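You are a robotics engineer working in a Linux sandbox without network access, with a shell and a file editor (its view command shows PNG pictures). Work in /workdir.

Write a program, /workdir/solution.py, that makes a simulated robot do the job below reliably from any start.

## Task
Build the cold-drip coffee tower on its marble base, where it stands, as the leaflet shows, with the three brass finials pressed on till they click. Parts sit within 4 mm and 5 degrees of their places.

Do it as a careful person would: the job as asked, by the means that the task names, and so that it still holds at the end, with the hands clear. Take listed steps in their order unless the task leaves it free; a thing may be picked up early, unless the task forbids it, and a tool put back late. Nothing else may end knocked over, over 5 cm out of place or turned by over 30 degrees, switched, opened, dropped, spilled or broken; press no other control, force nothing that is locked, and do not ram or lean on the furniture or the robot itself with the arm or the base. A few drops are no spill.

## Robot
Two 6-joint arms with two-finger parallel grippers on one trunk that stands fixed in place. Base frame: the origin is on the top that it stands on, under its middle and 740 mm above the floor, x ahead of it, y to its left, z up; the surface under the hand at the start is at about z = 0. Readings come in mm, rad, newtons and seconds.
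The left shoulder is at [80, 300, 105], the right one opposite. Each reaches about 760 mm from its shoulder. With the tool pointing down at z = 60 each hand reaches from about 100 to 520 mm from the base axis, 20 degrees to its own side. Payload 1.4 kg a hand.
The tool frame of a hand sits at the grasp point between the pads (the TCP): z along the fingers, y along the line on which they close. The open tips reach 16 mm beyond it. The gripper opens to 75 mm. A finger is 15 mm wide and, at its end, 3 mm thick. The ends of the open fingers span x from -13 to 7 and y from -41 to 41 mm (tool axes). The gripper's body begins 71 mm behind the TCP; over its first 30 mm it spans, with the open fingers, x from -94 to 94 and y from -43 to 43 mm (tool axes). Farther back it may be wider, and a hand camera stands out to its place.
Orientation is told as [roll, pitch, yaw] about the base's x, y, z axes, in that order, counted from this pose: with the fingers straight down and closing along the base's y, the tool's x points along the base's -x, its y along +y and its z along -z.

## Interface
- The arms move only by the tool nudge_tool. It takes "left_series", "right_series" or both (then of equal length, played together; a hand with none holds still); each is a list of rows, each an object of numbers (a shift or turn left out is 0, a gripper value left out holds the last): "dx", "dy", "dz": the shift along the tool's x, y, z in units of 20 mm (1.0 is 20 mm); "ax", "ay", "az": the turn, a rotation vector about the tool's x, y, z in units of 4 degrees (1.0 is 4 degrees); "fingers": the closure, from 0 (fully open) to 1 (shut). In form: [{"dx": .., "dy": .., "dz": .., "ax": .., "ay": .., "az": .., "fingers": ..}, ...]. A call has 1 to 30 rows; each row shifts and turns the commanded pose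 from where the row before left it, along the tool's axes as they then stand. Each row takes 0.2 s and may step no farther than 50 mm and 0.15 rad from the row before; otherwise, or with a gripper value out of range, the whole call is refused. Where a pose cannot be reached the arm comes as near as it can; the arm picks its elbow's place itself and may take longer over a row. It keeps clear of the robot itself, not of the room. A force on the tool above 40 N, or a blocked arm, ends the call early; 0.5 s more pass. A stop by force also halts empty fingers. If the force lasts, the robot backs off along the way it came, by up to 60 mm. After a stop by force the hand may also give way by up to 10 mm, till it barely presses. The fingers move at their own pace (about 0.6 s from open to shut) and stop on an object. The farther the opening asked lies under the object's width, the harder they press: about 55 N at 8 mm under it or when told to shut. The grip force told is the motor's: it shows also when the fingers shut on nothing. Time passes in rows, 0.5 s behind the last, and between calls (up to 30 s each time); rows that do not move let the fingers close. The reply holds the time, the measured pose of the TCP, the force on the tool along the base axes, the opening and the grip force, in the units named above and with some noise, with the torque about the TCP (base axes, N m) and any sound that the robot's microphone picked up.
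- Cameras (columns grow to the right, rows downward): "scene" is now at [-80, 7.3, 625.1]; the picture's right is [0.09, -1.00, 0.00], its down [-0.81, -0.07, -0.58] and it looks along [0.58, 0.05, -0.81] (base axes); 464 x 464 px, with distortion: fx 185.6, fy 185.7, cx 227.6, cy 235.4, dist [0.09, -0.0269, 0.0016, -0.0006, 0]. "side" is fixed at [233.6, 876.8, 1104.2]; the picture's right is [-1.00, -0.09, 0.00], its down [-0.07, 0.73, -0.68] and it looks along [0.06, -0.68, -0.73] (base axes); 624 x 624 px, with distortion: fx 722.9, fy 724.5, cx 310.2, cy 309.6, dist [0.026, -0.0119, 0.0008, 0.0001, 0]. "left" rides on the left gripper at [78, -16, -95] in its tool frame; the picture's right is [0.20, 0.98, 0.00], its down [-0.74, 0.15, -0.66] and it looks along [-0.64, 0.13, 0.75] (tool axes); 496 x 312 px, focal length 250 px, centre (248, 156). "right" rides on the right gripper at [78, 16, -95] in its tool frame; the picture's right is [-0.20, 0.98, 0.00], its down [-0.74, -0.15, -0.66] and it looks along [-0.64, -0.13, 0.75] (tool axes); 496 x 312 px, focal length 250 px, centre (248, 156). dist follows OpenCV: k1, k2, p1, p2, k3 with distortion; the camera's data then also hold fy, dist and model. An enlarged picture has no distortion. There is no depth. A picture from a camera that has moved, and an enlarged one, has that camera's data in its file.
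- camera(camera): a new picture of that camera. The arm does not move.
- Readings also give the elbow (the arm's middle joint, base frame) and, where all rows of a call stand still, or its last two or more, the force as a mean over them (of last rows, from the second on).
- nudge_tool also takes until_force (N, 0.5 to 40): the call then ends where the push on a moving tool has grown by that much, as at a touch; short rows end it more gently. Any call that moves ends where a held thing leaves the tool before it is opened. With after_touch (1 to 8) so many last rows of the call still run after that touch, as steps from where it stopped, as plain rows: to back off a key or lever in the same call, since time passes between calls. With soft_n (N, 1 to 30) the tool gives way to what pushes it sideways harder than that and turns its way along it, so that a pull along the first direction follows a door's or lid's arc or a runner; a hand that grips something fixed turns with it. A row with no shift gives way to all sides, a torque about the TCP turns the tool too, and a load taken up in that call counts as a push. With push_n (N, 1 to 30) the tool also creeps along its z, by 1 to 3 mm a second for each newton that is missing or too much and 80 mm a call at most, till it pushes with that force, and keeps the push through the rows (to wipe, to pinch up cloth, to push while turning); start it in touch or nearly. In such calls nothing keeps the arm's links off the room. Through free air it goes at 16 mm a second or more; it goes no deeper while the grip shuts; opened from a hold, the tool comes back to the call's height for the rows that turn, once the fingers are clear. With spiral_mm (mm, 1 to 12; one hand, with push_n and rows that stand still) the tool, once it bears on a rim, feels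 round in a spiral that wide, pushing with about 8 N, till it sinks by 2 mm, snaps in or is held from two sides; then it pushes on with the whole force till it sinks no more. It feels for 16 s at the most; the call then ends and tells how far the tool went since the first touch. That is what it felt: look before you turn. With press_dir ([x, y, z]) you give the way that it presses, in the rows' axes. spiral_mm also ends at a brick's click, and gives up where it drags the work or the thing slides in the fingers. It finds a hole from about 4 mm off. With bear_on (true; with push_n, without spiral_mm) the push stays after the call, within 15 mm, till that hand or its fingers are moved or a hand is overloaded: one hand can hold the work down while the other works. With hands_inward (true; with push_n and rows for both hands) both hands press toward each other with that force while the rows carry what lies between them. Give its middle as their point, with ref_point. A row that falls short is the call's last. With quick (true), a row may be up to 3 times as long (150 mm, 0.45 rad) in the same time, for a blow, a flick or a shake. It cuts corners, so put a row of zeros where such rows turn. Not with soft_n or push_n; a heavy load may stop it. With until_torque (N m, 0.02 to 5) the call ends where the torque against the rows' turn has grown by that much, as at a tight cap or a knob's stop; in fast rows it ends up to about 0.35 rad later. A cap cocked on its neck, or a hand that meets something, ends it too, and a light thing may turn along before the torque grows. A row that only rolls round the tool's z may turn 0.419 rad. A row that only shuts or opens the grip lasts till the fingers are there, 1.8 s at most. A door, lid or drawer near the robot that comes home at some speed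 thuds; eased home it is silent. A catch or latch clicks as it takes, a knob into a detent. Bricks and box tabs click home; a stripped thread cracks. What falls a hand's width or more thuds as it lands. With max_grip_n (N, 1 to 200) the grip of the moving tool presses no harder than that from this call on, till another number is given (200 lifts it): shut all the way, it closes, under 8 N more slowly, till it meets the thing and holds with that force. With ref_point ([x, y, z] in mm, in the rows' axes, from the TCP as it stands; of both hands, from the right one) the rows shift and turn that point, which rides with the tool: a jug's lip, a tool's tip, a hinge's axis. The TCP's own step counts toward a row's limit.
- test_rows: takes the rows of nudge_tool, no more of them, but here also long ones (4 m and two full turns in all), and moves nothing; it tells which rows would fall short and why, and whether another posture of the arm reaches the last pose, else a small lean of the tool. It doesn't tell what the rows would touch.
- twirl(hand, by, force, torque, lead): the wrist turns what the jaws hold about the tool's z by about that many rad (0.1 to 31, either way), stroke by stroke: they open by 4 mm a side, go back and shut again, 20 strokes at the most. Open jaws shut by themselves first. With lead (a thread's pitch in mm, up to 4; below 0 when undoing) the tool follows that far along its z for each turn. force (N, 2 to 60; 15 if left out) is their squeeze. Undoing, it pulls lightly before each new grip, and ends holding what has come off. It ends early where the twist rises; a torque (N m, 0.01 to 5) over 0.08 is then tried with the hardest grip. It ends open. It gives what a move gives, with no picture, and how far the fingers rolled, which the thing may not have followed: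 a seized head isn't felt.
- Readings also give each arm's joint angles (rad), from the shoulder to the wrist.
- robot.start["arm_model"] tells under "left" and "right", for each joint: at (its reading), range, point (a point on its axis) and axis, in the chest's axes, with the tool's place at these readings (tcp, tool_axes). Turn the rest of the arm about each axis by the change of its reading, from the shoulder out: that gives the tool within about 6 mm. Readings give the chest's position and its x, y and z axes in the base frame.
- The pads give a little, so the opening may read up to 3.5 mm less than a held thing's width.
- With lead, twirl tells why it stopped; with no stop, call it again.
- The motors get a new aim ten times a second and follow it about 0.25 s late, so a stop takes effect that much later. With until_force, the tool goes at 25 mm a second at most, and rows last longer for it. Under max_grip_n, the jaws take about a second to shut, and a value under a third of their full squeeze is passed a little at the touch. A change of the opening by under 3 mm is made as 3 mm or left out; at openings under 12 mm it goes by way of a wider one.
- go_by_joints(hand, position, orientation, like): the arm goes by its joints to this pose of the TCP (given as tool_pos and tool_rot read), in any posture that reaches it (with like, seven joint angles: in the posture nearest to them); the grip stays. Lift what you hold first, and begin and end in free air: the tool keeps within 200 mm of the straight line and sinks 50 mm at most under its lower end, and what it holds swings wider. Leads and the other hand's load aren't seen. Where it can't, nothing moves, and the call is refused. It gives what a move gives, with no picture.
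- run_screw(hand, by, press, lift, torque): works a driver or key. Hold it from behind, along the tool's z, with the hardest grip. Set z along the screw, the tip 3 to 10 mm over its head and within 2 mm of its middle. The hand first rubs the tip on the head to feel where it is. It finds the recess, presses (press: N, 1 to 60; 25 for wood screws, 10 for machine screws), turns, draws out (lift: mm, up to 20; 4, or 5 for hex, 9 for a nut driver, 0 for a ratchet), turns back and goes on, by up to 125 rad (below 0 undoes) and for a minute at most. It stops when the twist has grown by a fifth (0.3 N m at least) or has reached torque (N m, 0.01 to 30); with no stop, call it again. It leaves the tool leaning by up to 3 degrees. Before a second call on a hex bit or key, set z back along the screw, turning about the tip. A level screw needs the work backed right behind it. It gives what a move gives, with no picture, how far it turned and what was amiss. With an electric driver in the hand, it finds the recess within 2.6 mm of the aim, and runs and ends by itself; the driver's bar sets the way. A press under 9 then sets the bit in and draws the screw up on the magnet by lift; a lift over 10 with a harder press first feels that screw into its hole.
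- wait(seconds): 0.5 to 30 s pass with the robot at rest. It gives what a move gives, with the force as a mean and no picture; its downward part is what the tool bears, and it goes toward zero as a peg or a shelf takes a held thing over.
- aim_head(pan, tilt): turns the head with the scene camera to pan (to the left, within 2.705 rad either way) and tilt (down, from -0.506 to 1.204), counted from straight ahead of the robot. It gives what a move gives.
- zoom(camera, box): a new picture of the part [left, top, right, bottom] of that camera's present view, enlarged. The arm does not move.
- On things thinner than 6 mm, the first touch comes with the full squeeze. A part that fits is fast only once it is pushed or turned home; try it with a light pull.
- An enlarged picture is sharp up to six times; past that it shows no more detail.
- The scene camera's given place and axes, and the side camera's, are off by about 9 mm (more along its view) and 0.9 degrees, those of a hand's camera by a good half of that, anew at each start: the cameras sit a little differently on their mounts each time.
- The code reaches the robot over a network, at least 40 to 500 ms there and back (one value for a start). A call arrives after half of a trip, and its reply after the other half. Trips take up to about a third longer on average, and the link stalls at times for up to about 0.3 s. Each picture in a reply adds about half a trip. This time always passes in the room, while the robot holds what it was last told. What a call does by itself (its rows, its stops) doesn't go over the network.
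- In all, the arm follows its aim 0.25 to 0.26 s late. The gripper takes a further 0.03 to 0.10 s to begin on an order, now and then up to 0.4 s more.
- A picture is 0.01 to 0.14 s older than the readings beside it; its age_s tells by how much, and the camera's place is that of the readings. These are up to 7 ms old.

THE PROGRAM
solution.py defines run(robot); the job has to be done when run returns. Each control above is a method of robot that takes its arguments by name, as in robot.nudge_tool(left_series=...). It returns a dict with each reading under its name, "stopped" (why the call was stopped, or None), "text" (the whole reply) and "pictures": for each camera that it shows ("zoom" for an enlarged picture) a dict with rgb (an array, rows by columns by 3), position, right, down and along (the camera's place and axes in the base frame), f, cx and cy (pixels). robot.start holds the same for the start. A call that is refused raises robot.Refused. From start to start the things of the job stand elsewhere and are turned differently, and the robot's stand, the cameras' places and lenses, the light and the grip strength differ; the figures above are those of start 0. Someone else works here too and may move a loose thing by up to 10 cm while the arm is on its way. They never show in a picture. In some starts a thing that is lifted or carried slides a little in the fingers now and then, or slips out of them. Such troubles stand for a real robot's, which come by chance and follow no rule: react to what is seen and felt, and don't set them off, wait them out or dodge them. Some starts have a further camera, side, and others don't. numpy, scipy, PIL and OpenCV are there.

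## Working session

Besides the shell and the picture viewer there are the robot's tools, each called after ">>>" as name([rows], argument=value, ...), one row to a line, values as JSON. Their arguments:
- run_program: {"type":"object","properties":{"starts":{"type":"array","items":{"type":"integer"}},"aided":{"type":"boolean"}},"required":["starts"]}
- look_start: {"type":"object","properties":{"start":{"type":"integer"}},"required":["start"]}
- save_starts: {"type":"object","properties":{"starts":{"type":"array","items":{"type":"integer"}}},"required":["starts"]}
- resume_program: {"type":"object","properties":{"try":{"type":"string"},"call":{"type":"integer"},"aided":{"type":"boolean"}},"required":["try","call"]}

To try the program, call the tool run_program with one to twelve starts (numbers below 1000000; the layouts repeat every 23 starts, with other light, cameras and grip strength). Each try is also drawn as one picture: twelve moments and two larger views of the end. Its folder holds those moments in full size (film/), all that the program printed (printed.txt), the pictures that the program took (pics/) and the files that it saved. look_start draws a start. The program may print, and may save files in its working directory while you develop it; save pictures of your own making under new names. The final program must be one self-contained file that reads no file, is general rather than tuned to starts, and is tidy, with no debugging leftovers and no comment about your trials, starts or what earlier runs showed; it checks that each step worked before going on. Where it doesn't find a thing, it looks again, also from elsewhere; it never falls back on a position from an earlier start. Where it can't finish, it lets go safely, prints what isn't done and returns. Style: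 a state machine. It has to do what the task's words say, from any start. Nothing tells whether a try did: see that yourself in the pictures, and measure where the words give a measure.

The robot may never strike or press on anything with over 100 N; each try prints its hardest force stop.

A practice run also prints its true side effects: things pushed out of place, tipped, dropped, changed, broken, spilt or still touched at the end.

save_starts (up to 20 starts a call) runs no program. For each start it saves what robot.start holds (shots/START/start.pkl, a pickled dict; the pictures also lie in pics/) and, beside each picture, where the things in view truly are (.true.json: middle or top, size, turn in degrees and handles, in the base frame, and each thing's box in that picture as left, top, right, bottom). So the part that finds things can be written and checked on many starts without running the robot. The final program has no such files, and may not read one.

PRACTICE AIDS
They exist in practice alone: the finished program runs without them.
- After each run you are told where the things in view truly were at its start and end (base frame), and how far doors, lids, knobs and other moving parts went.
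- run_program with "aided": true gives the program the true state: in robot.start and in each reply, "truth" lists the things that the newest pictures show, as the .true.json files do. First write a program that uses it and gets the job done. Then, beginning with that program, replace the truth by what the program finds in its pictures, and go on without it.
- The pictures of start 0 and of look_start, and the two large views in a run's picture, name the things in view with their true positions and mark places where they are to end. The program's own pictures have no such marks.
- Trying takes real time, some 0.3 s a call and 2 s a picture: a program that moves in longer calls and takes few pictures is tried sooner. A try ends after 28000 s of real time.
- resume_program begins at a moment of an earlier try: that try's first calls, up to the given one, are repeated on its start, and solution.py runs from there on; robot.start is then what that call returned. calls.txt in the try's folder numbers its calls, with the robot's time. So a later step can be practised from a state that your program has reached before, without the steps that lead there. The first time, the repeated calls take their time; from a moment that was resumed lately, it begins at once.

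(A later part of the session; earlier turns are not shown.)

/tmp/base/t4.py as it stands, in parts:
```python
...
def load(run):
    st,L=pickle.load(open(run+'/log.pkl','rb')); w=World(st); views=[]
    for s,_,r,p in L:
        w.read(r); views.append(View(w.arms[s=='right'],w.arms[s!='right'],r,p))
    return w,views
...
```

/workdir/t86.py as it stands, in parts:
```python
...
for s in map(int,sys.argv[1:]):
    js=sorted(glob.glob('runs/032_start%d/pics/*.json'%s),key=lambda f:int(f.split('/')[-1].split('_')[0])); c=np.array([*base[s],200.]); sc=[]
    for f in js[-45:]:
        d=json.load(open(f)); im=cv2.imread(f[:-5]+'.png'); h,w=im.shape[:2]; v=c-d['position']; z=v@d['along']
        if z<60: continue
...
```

```bash
cd /workdir && grep -n "def \|^class " solution.py | sed -n 1,220p | tail -130; head -30 runs/032_start196/calls.txt
```

```text
730:class Fit:
739:def fit_edges(sights, kind, T, covariance, step):
760:class Body:
766:    def __init__(self, kind, local, slots):
771:    def pose(self):
775:    def middle(self):
779:class World:
785:    def __init__(self, reply):
796:    def new_slots(self, covariance):
800:    def new_body(self, kind, T, covariance, **ties):
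806:    def add(self, kind, T, covariance, anchor=None):
810:    def put(self, body, T, covariance, holder=None, anchor=None):
820:    def lose(self, thing):
826:    def loosen(self, body, covariance):
831:    def strain(self, arm):
838:    def other(self, arm):
841:    def read(self, reply):
854:    def sensitivity(self, body):
864:    def relative(self, body, observer):
868:    def doubt(self, body, observer):
873:    def correct(self, matrix, fit, error):
886:    def hidden_test(self, view, spared=()):
890:        def hidden(points):
899:    def fit(self, view, kind, T, spared, covariance, least=12):
907:    def measure(self, view, body, leeway=None):
935:    def slides(self, view, part):
946:    def respin(self, view, shelf):
956:    def measure_fingers(self, view):
968:    def lock(self, view):
987:    def observe(self, view, things, leeway=None):
999:    def revisit(self, views):
1033:def travel(a, b):
1038:def tube_rows(T, tubes):
1046:def tube_distances(points, rows):
1054:class Obstacles:
1061:    def __init__(self, world, arm, moved=None, parked=False, wary=True):
1075:    def distance(self, points):
1092:    def clearance(self, q, opening, load=None):
1096:    def gaps(self, q, opening, load=None):
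1109:def line(a, b):
1114:def shortest_way(nodes, is_free):
1132:def route(clearance, start, goal):
1141:        def is_free(q):
1154:def viewpoint(world, arm, target, size, distance, elevation, unlike=(), moved=None):
1209:def log_colours(view):
1214:def colour_cast(views):
1220:def likelihood(colours, material):
1225:def holder_tops(world, kind):
1230:class Search:
1234:    def __init__(self, world, views):
1243:    def uncovered(view):
1250:    def floor_points(self):
1265:    def unexplained(self, view):
1277:    def volume(self, material):
1295:    def cells(self, points):
1300:    def stances(kind):
1305:    def free(self, kind, T):
1311:    def suspects(self, kind, count):
1333:    def sights(self, kind, T, count):
1339:    def refine(self, sights, kind, T):
1348:    def trial(self, kind, poses):
1361:    def find(self, kind, count, hints=()):
1365:        def accept(score, T):
1394:class Setback(Exception):
1398:class Hands:
1401:    def __init__(self, robot, world):
1407:    def call(self, control, **arguments):
1414:    def play(self, arm, commands, pause=1, **options):
1432:    def follow(self, arm, way, push=0, learn=0.5):
1446:    def go(self, arm, goal):
1450:    def try_to_go(self, arm, goal):
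1459:        def clearance(q):
1478:    def park(self, arm):
1482:    def slide(self, arm, T, pace=8, **options):
1488:    def steer(self, arm, T, tolerance, tries=3, pace=8):
1497:    def set_fingers(self, arm, opening, **options):
1502:    def picture(self, arm, points=None):
1514:def framing(points):
1526:def load_spheres(kind, local):
1542:class Handling:
1563:    def opening(self):
1567:    def rise(self):
1570:    def holds(self, opening):
1575:def grips_along(heights, pad):
1595:def putting_by(kind):
1602:class Plan:
1611:def cheapest(plans):
1616:def grasp_poses(kind):
1625:def stance_costs(world, arm, part, T, tools, opening, rise, press=0):
1649:def station(world, arm, part, T, wanted=None, press=0):
1658:def arrival(world, arm, part, seat, handling):
1666:def best_grasp(world, arm, part, onward, failed, rest=None):
1679:def plan_move(world, parts, seat, failed):
1688:def resting_places(world, part):
1709:def stopovers(world, part, seat):
1717:def plan_detour(world, part, seat, failed):
1724:def plan_clearing(world, parts, loose, failed):
1739:def plan_placing(world, arm, seat, handling):
1755:def plan_putting_by(world, plan, seat):
1762:def stand_off(world, arm, tool, opening):
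1783:def frame_round(kind, poses, margin):
1790:class Eyes:
1793:    def __init__(self, hands):
1797:    def missing(self):
1802:    def aim(self, arm, spot, size, distance, elevation, unlike=(), spared=()):
1815:    def look(self, arm, things, points=None, leeway=None):
1821:    def nearest_arm(self, spot):
1827:    def survey(self):
1841:    def calibrate(self, views):
1852:    def find_base(self, views):
1878:    def search(self, views):
1889:    def search_round(self, box):
1897:    def inspect(self, thing):
1928:class Step:
1943:    def seat(self):
1950:    def fits(self, part):
1956:    def lapsed(self):
1960:    def below(self):
1965:def leaflet(base):
1985:class State(Enum):
2006:class Job:
2009:    def __init__(self, robot):
2017:    def run(self, state=State.RISE):
2029:    def handling(self):
2032:    def goal(self):
2035:    def target(self, height):
2039:    def offset(self):
2042:    def loose_parts(self):
2046:    def landmarks(self):
2054:    def watch(self, leeway, own=True):
1 1.3 s nudge_tool
2 4.8 s nudge_tool
3 6.2 s nudge_tool
4 9.7 s nudge_tool
5 12.4 s nudge_tool
6 16.1 s nudge_tool
7 17.6 s nudge_tool
8 18.9 s wait
9 19.2 s camera
10 22.6 s nudge_tool
11 23.9 s wait
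12 24.3 s camera
13 28.2 s nudge_tool
14 29.5 s wait
15 29.9 s camera
16 32.7 s nudge_tool
17 34.0 s wait
18 34.3 s camera
19 41.5 s nudge_tool
20 43.5 s nudge_tool
21 44.9 s wait
22 45.2 s camera
23 47.7 s nudge_tool
24 49.0 s wait
25 49.4 s camera
26 54.8 s nudge_tool
27 56.2 s wait
28 56.5 s camera
29 62.2 s nudge_tool
30 63.6 s wait
```

```bash
cd /workdir && cat > t87.py <<'EOF'
# the sequence of pictures that frame the cup's mouth, for a look at the filter and the screen
import glob,json,cv2,numpy as np,sys
base={196:(430,0),202:(380,100),203:(430,0)}
s=int(sys.argv[1]); lo=float(sys.argv[2]); hi=float(sys.argv[3])
js=sorted(glob.glob('runs/032_start%d/pics/*.json'%s),key=lambda f:int(f.split('/')[-1].split('_')[0]))
js=js[int(lo*len(js)):int(hi*len(js))]
c=np.array([*base[s],200.]); tiles=[]
for f in js:
    d=json.load(open(f)); im=cv2.imread(f[:-5]+'.png'); h,w=im.shape[:2]; v=c-d['position']; z=v@d['along']
    if z<60 or z>330: continue
    u=np.array([d['cx']+d['f']*(v@d['right'])/z,d['cy']+d['f']*(v@d['down'])/z]); r=50*d['f']/z
    if min(u[0],w-u[0],u[1],h-u[1])/r<0.3: continue
    k=100/r/1.2
    t=cv2.warpAffine((255*(im/255)**.7).astype(np.uint8),np.array([[-k,0,100+k*u[0]],[0,-k,100+k*u[1]]]),(200,200),flags=cv2.INTER_CUBIC)
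    cv2.putText(t,f.split('/')[-1][:-5],(3,14),0,.45,(0,255,255),1); tiles.append(t)
print(len(tiles))
if len(tiles)>40: tiles=[tiles[i] for i in np.linspace(0,len(tiles)-1,40).astype(int)]
while len(tiles)%8: tiles.append(np.zeros((200,200,3),np.uint8))
cv2.imwrite('v/seq%d.png'%s,np.vstack([np.hstack(tiles[i:i+8]) for i in range(0,len(tiles),8)]))
EOF
python t87.py 196 0.35 0.65; python t87.py 203 0.35 0.65; python t87.py 202 0.3 0.65
```

```text
39
35
49
```

View /workdir/v/seq196.png

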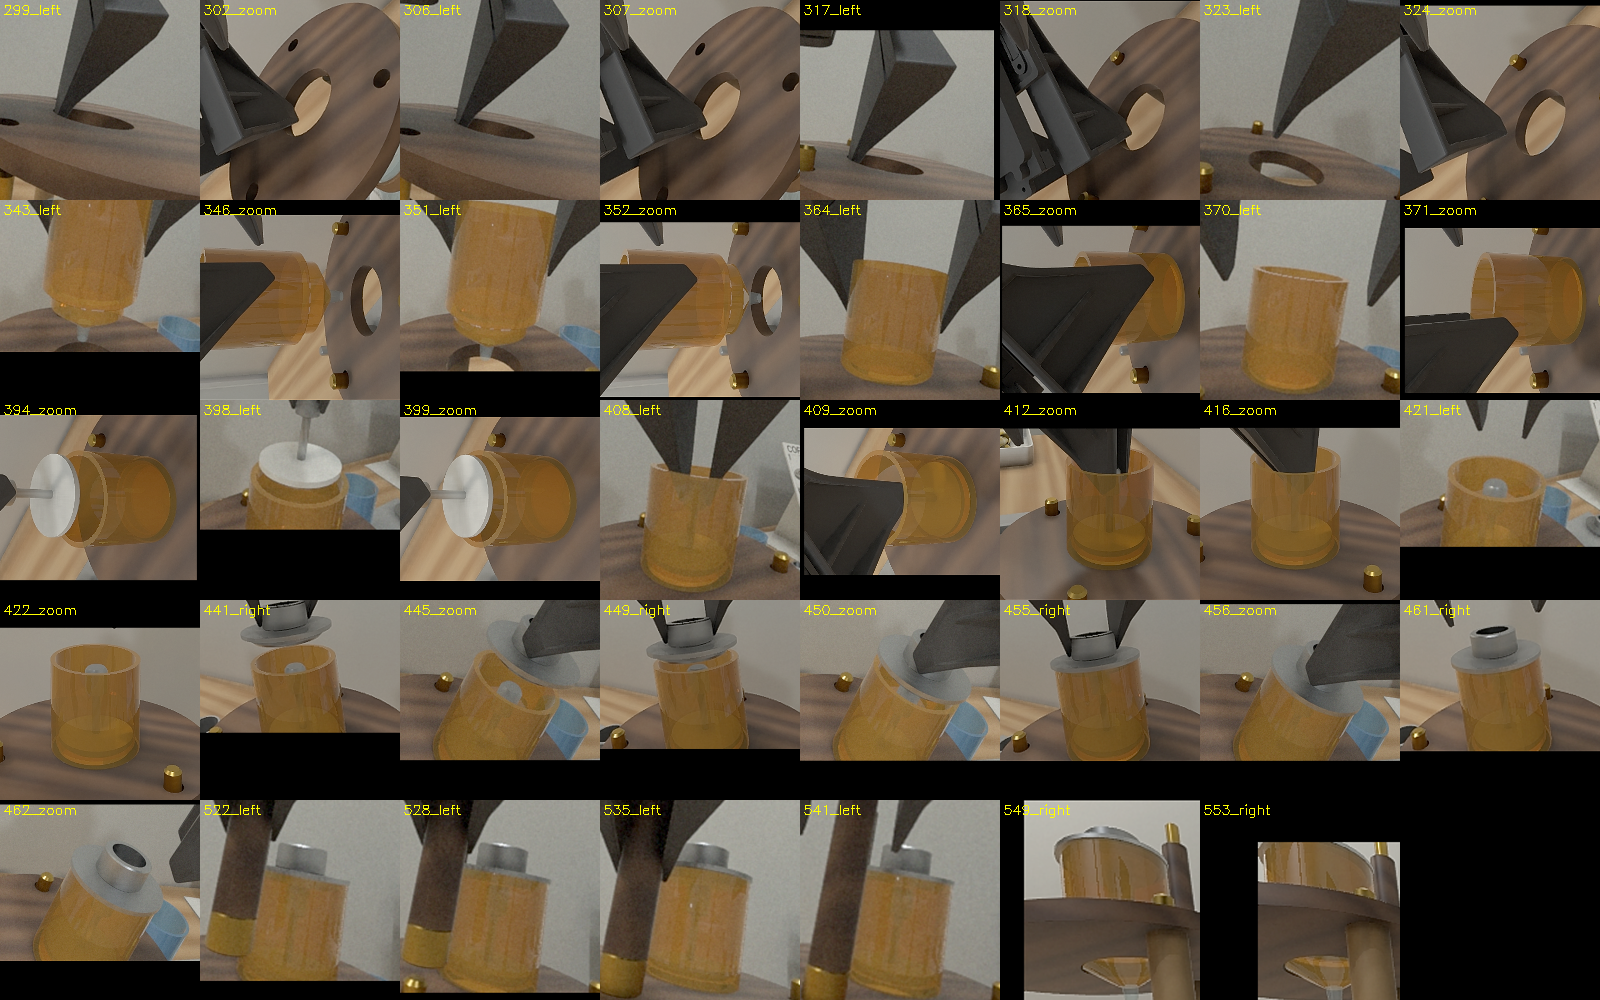

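View /workdir/v/seq203.png

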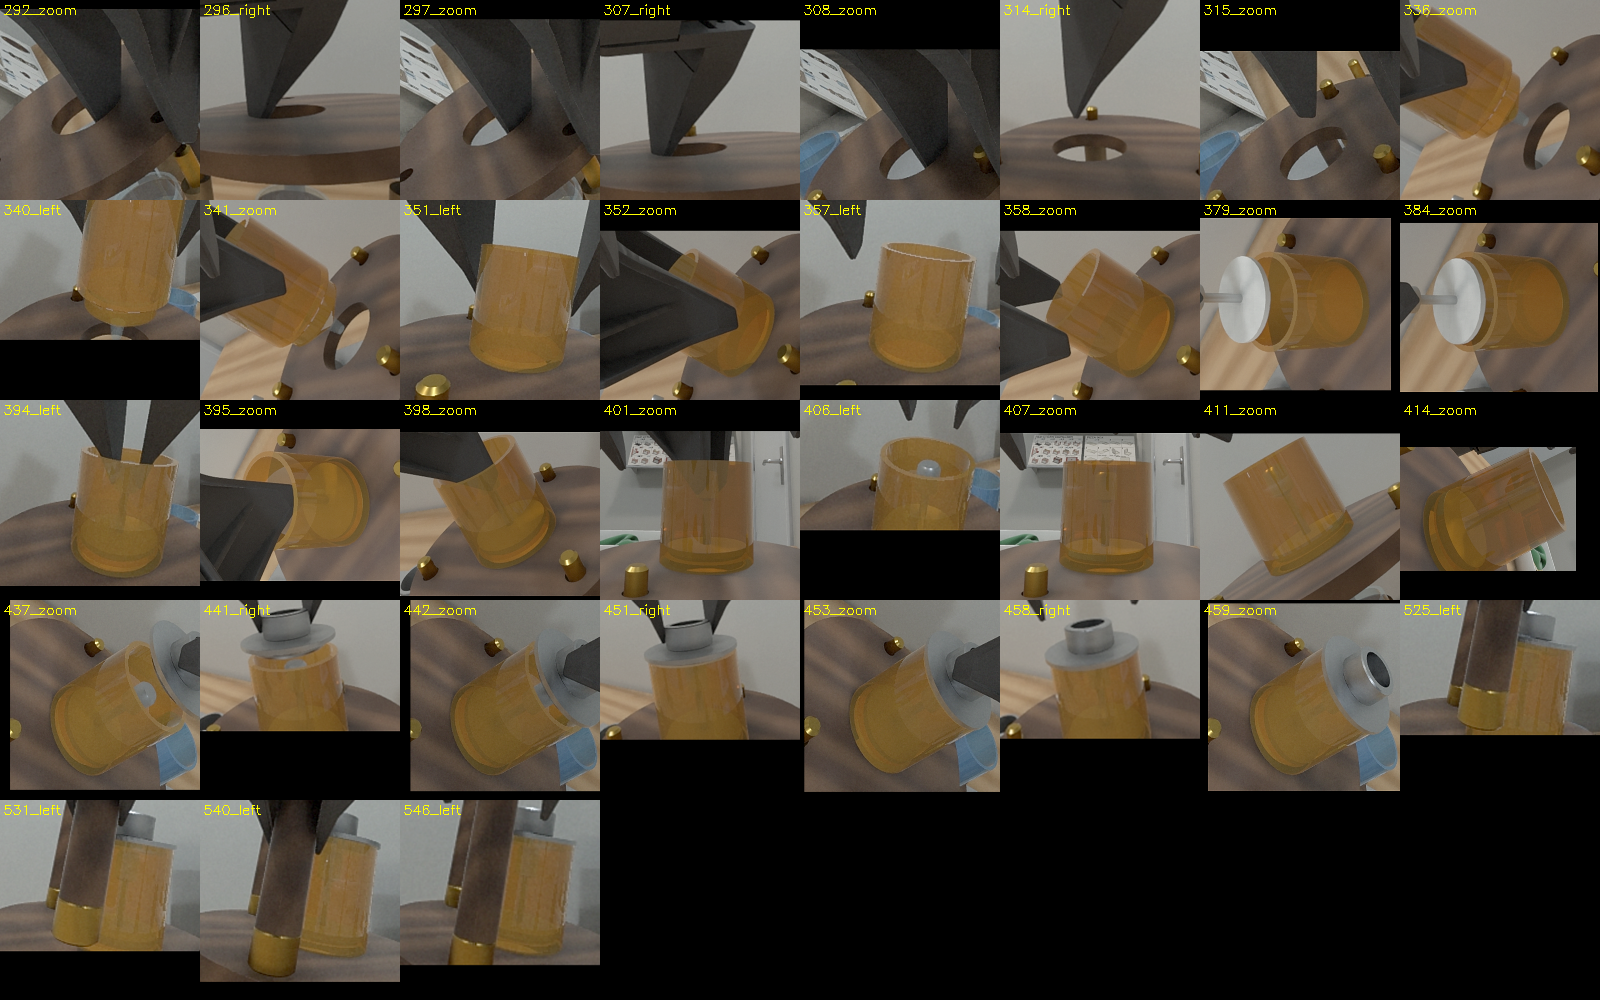

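View /workdir/v/seq202.png

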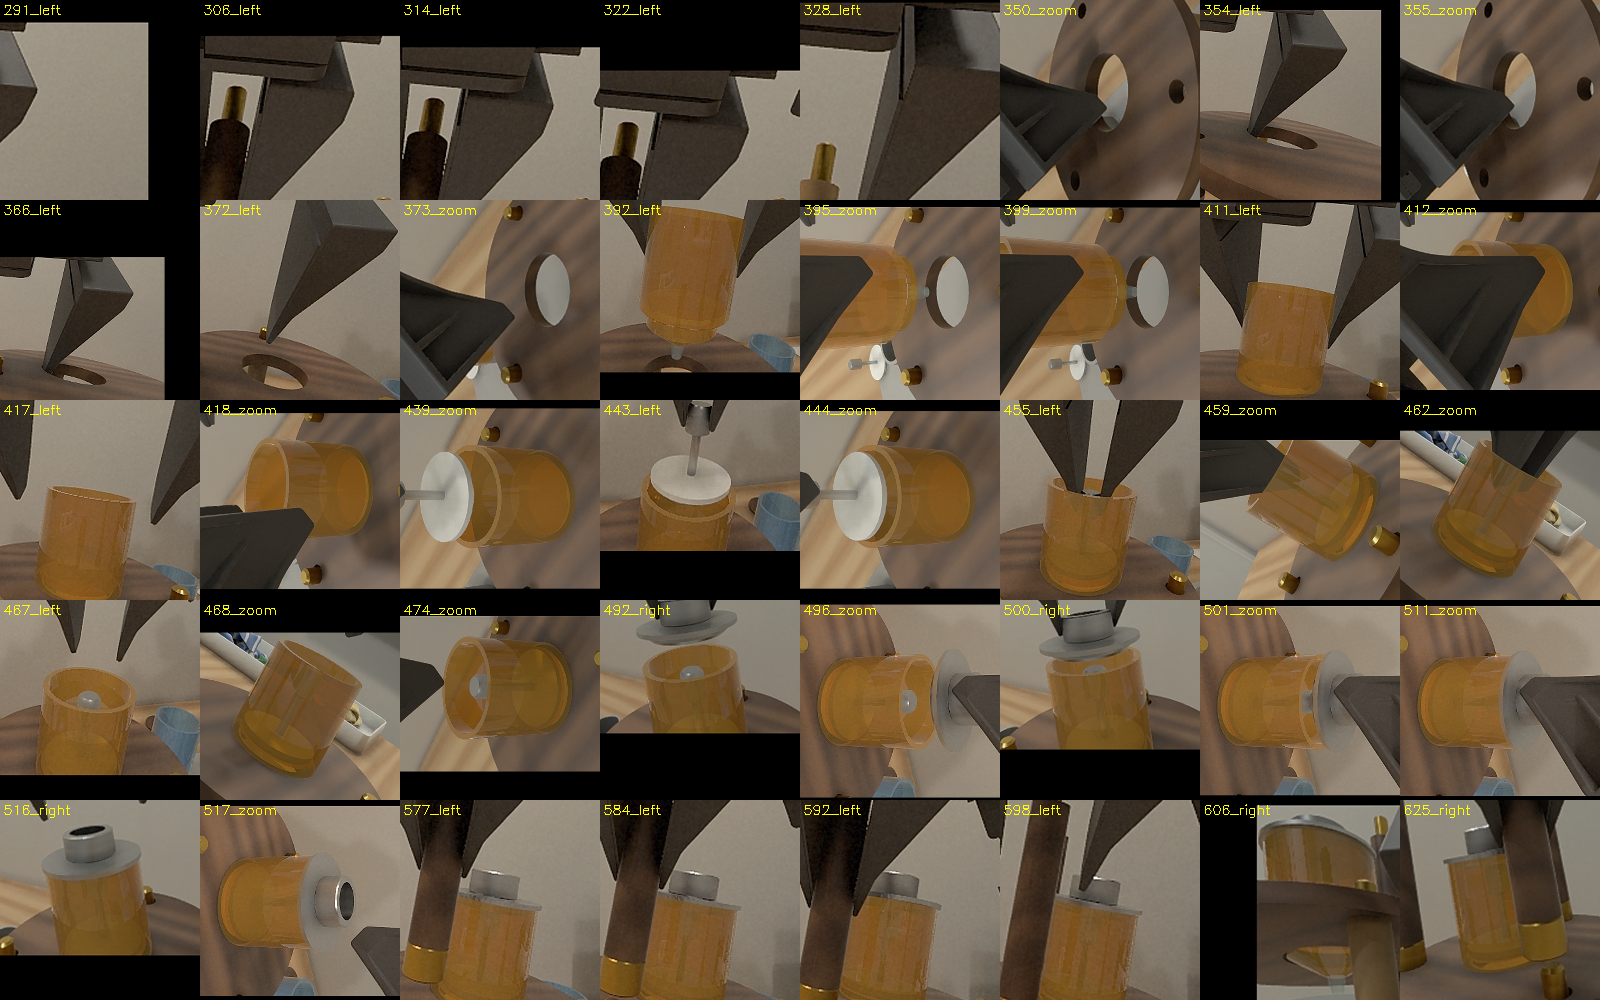

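```bash
cd /workdir && for d in runs/032_start*; do echo "== $d: $(md5sum < $d/solution.py | cut -c1-8)"; cat $d/printed.txt; done; grep -n "stopped on its way" -B14 -A4 solution.py; grep -vE '^[0-9]+ [0-9.]+ s [a-z_]+$' runs/032_start202/calls.txt | head; tail -3 runs/032_start202/calls.txt
```

```text
== runs/032_start195: a671d9e9
carafe: the part is not in its place
short post 1: the left arm was stopped on its way
short post 1: the part has slipped out of the fingers
upper shelf: the part does not go into its place
The tower is built.
== runs/032_start196: a671d9e9
finial 1: the part does not go into its place
The tower is built.
== runs/032_start197: a671d9e9
The tower is built.
== runs/032_start198: a671d9e9
The tower is built.
== runs/032_start199: a671d9e9
The tower is built.
== runs/032_start200: a671d9e9
The tower is built.
== runs/032_start201: a671d9e9
The tower is built.
== runs/032_start202: a671d9e9
finial 1: the left arm was stopped on its way
finial 1: the part has slipped out of the fingers
lid: the part is not where it was
The tower is built.
== runs/032_start203: a671d9e9
The tower is built.
== runs/032_start204: a671d9e9
The tower is built.
== runs/032_start205: a671d9e9
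finial 3: the left arm was stopped on its way
finial 3: the part has slipped out of the fingers
The tower is built.
== runs/032_start213: a671d9e9
lid: the right hand was stopped
lid: the part has slipped out of the fingers
The tower is built.
1461-
1462-        way = route(clearance, arm.q, goal)
1463-        if way is None:
1464-            return False
1465-        way = np.vstack([arm.q, way])
1466-        legs = np.diff(way, axis=0) * JOINT_LEVERS
1467-        bends = np.pad(angle_between(legs[:-1], legs[1:]), 1)
1468-        poses, pace, chosen = arm.nominal(way), np.clip(clearance(way) / (1 + 1.5 * bends), 9, 45), [0]
1469-        for i in range(1, len(way) - 1):
1470-            step = between(poses[chosen[-1]], poses[i + 1])
1471-            limit = min(pace[chosen[-1]:i + 2].min(), 12 + 0.5 * travel(way[i], goal), 12 * len(chosen))
1472-            if norm(step[:3]) + 100 * norm(step[3:]) > limit or norm(step[3:]) > 0.12:
1473-                chosen.append(i)
1474-        if not self.follow(arm, way[chosen[1:] + [-1]]):
1475:            raise Setback(f'the {arm.side} arm was stopped on its way')
1476-        return True
1477-
1478-    def park(self, arm):
1479-        if travel(arm.q, REST) > 30:
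937 1726.0 s zoom
938 1731.0 s nudge_tool
939 1734.6 s nudge_tool
```

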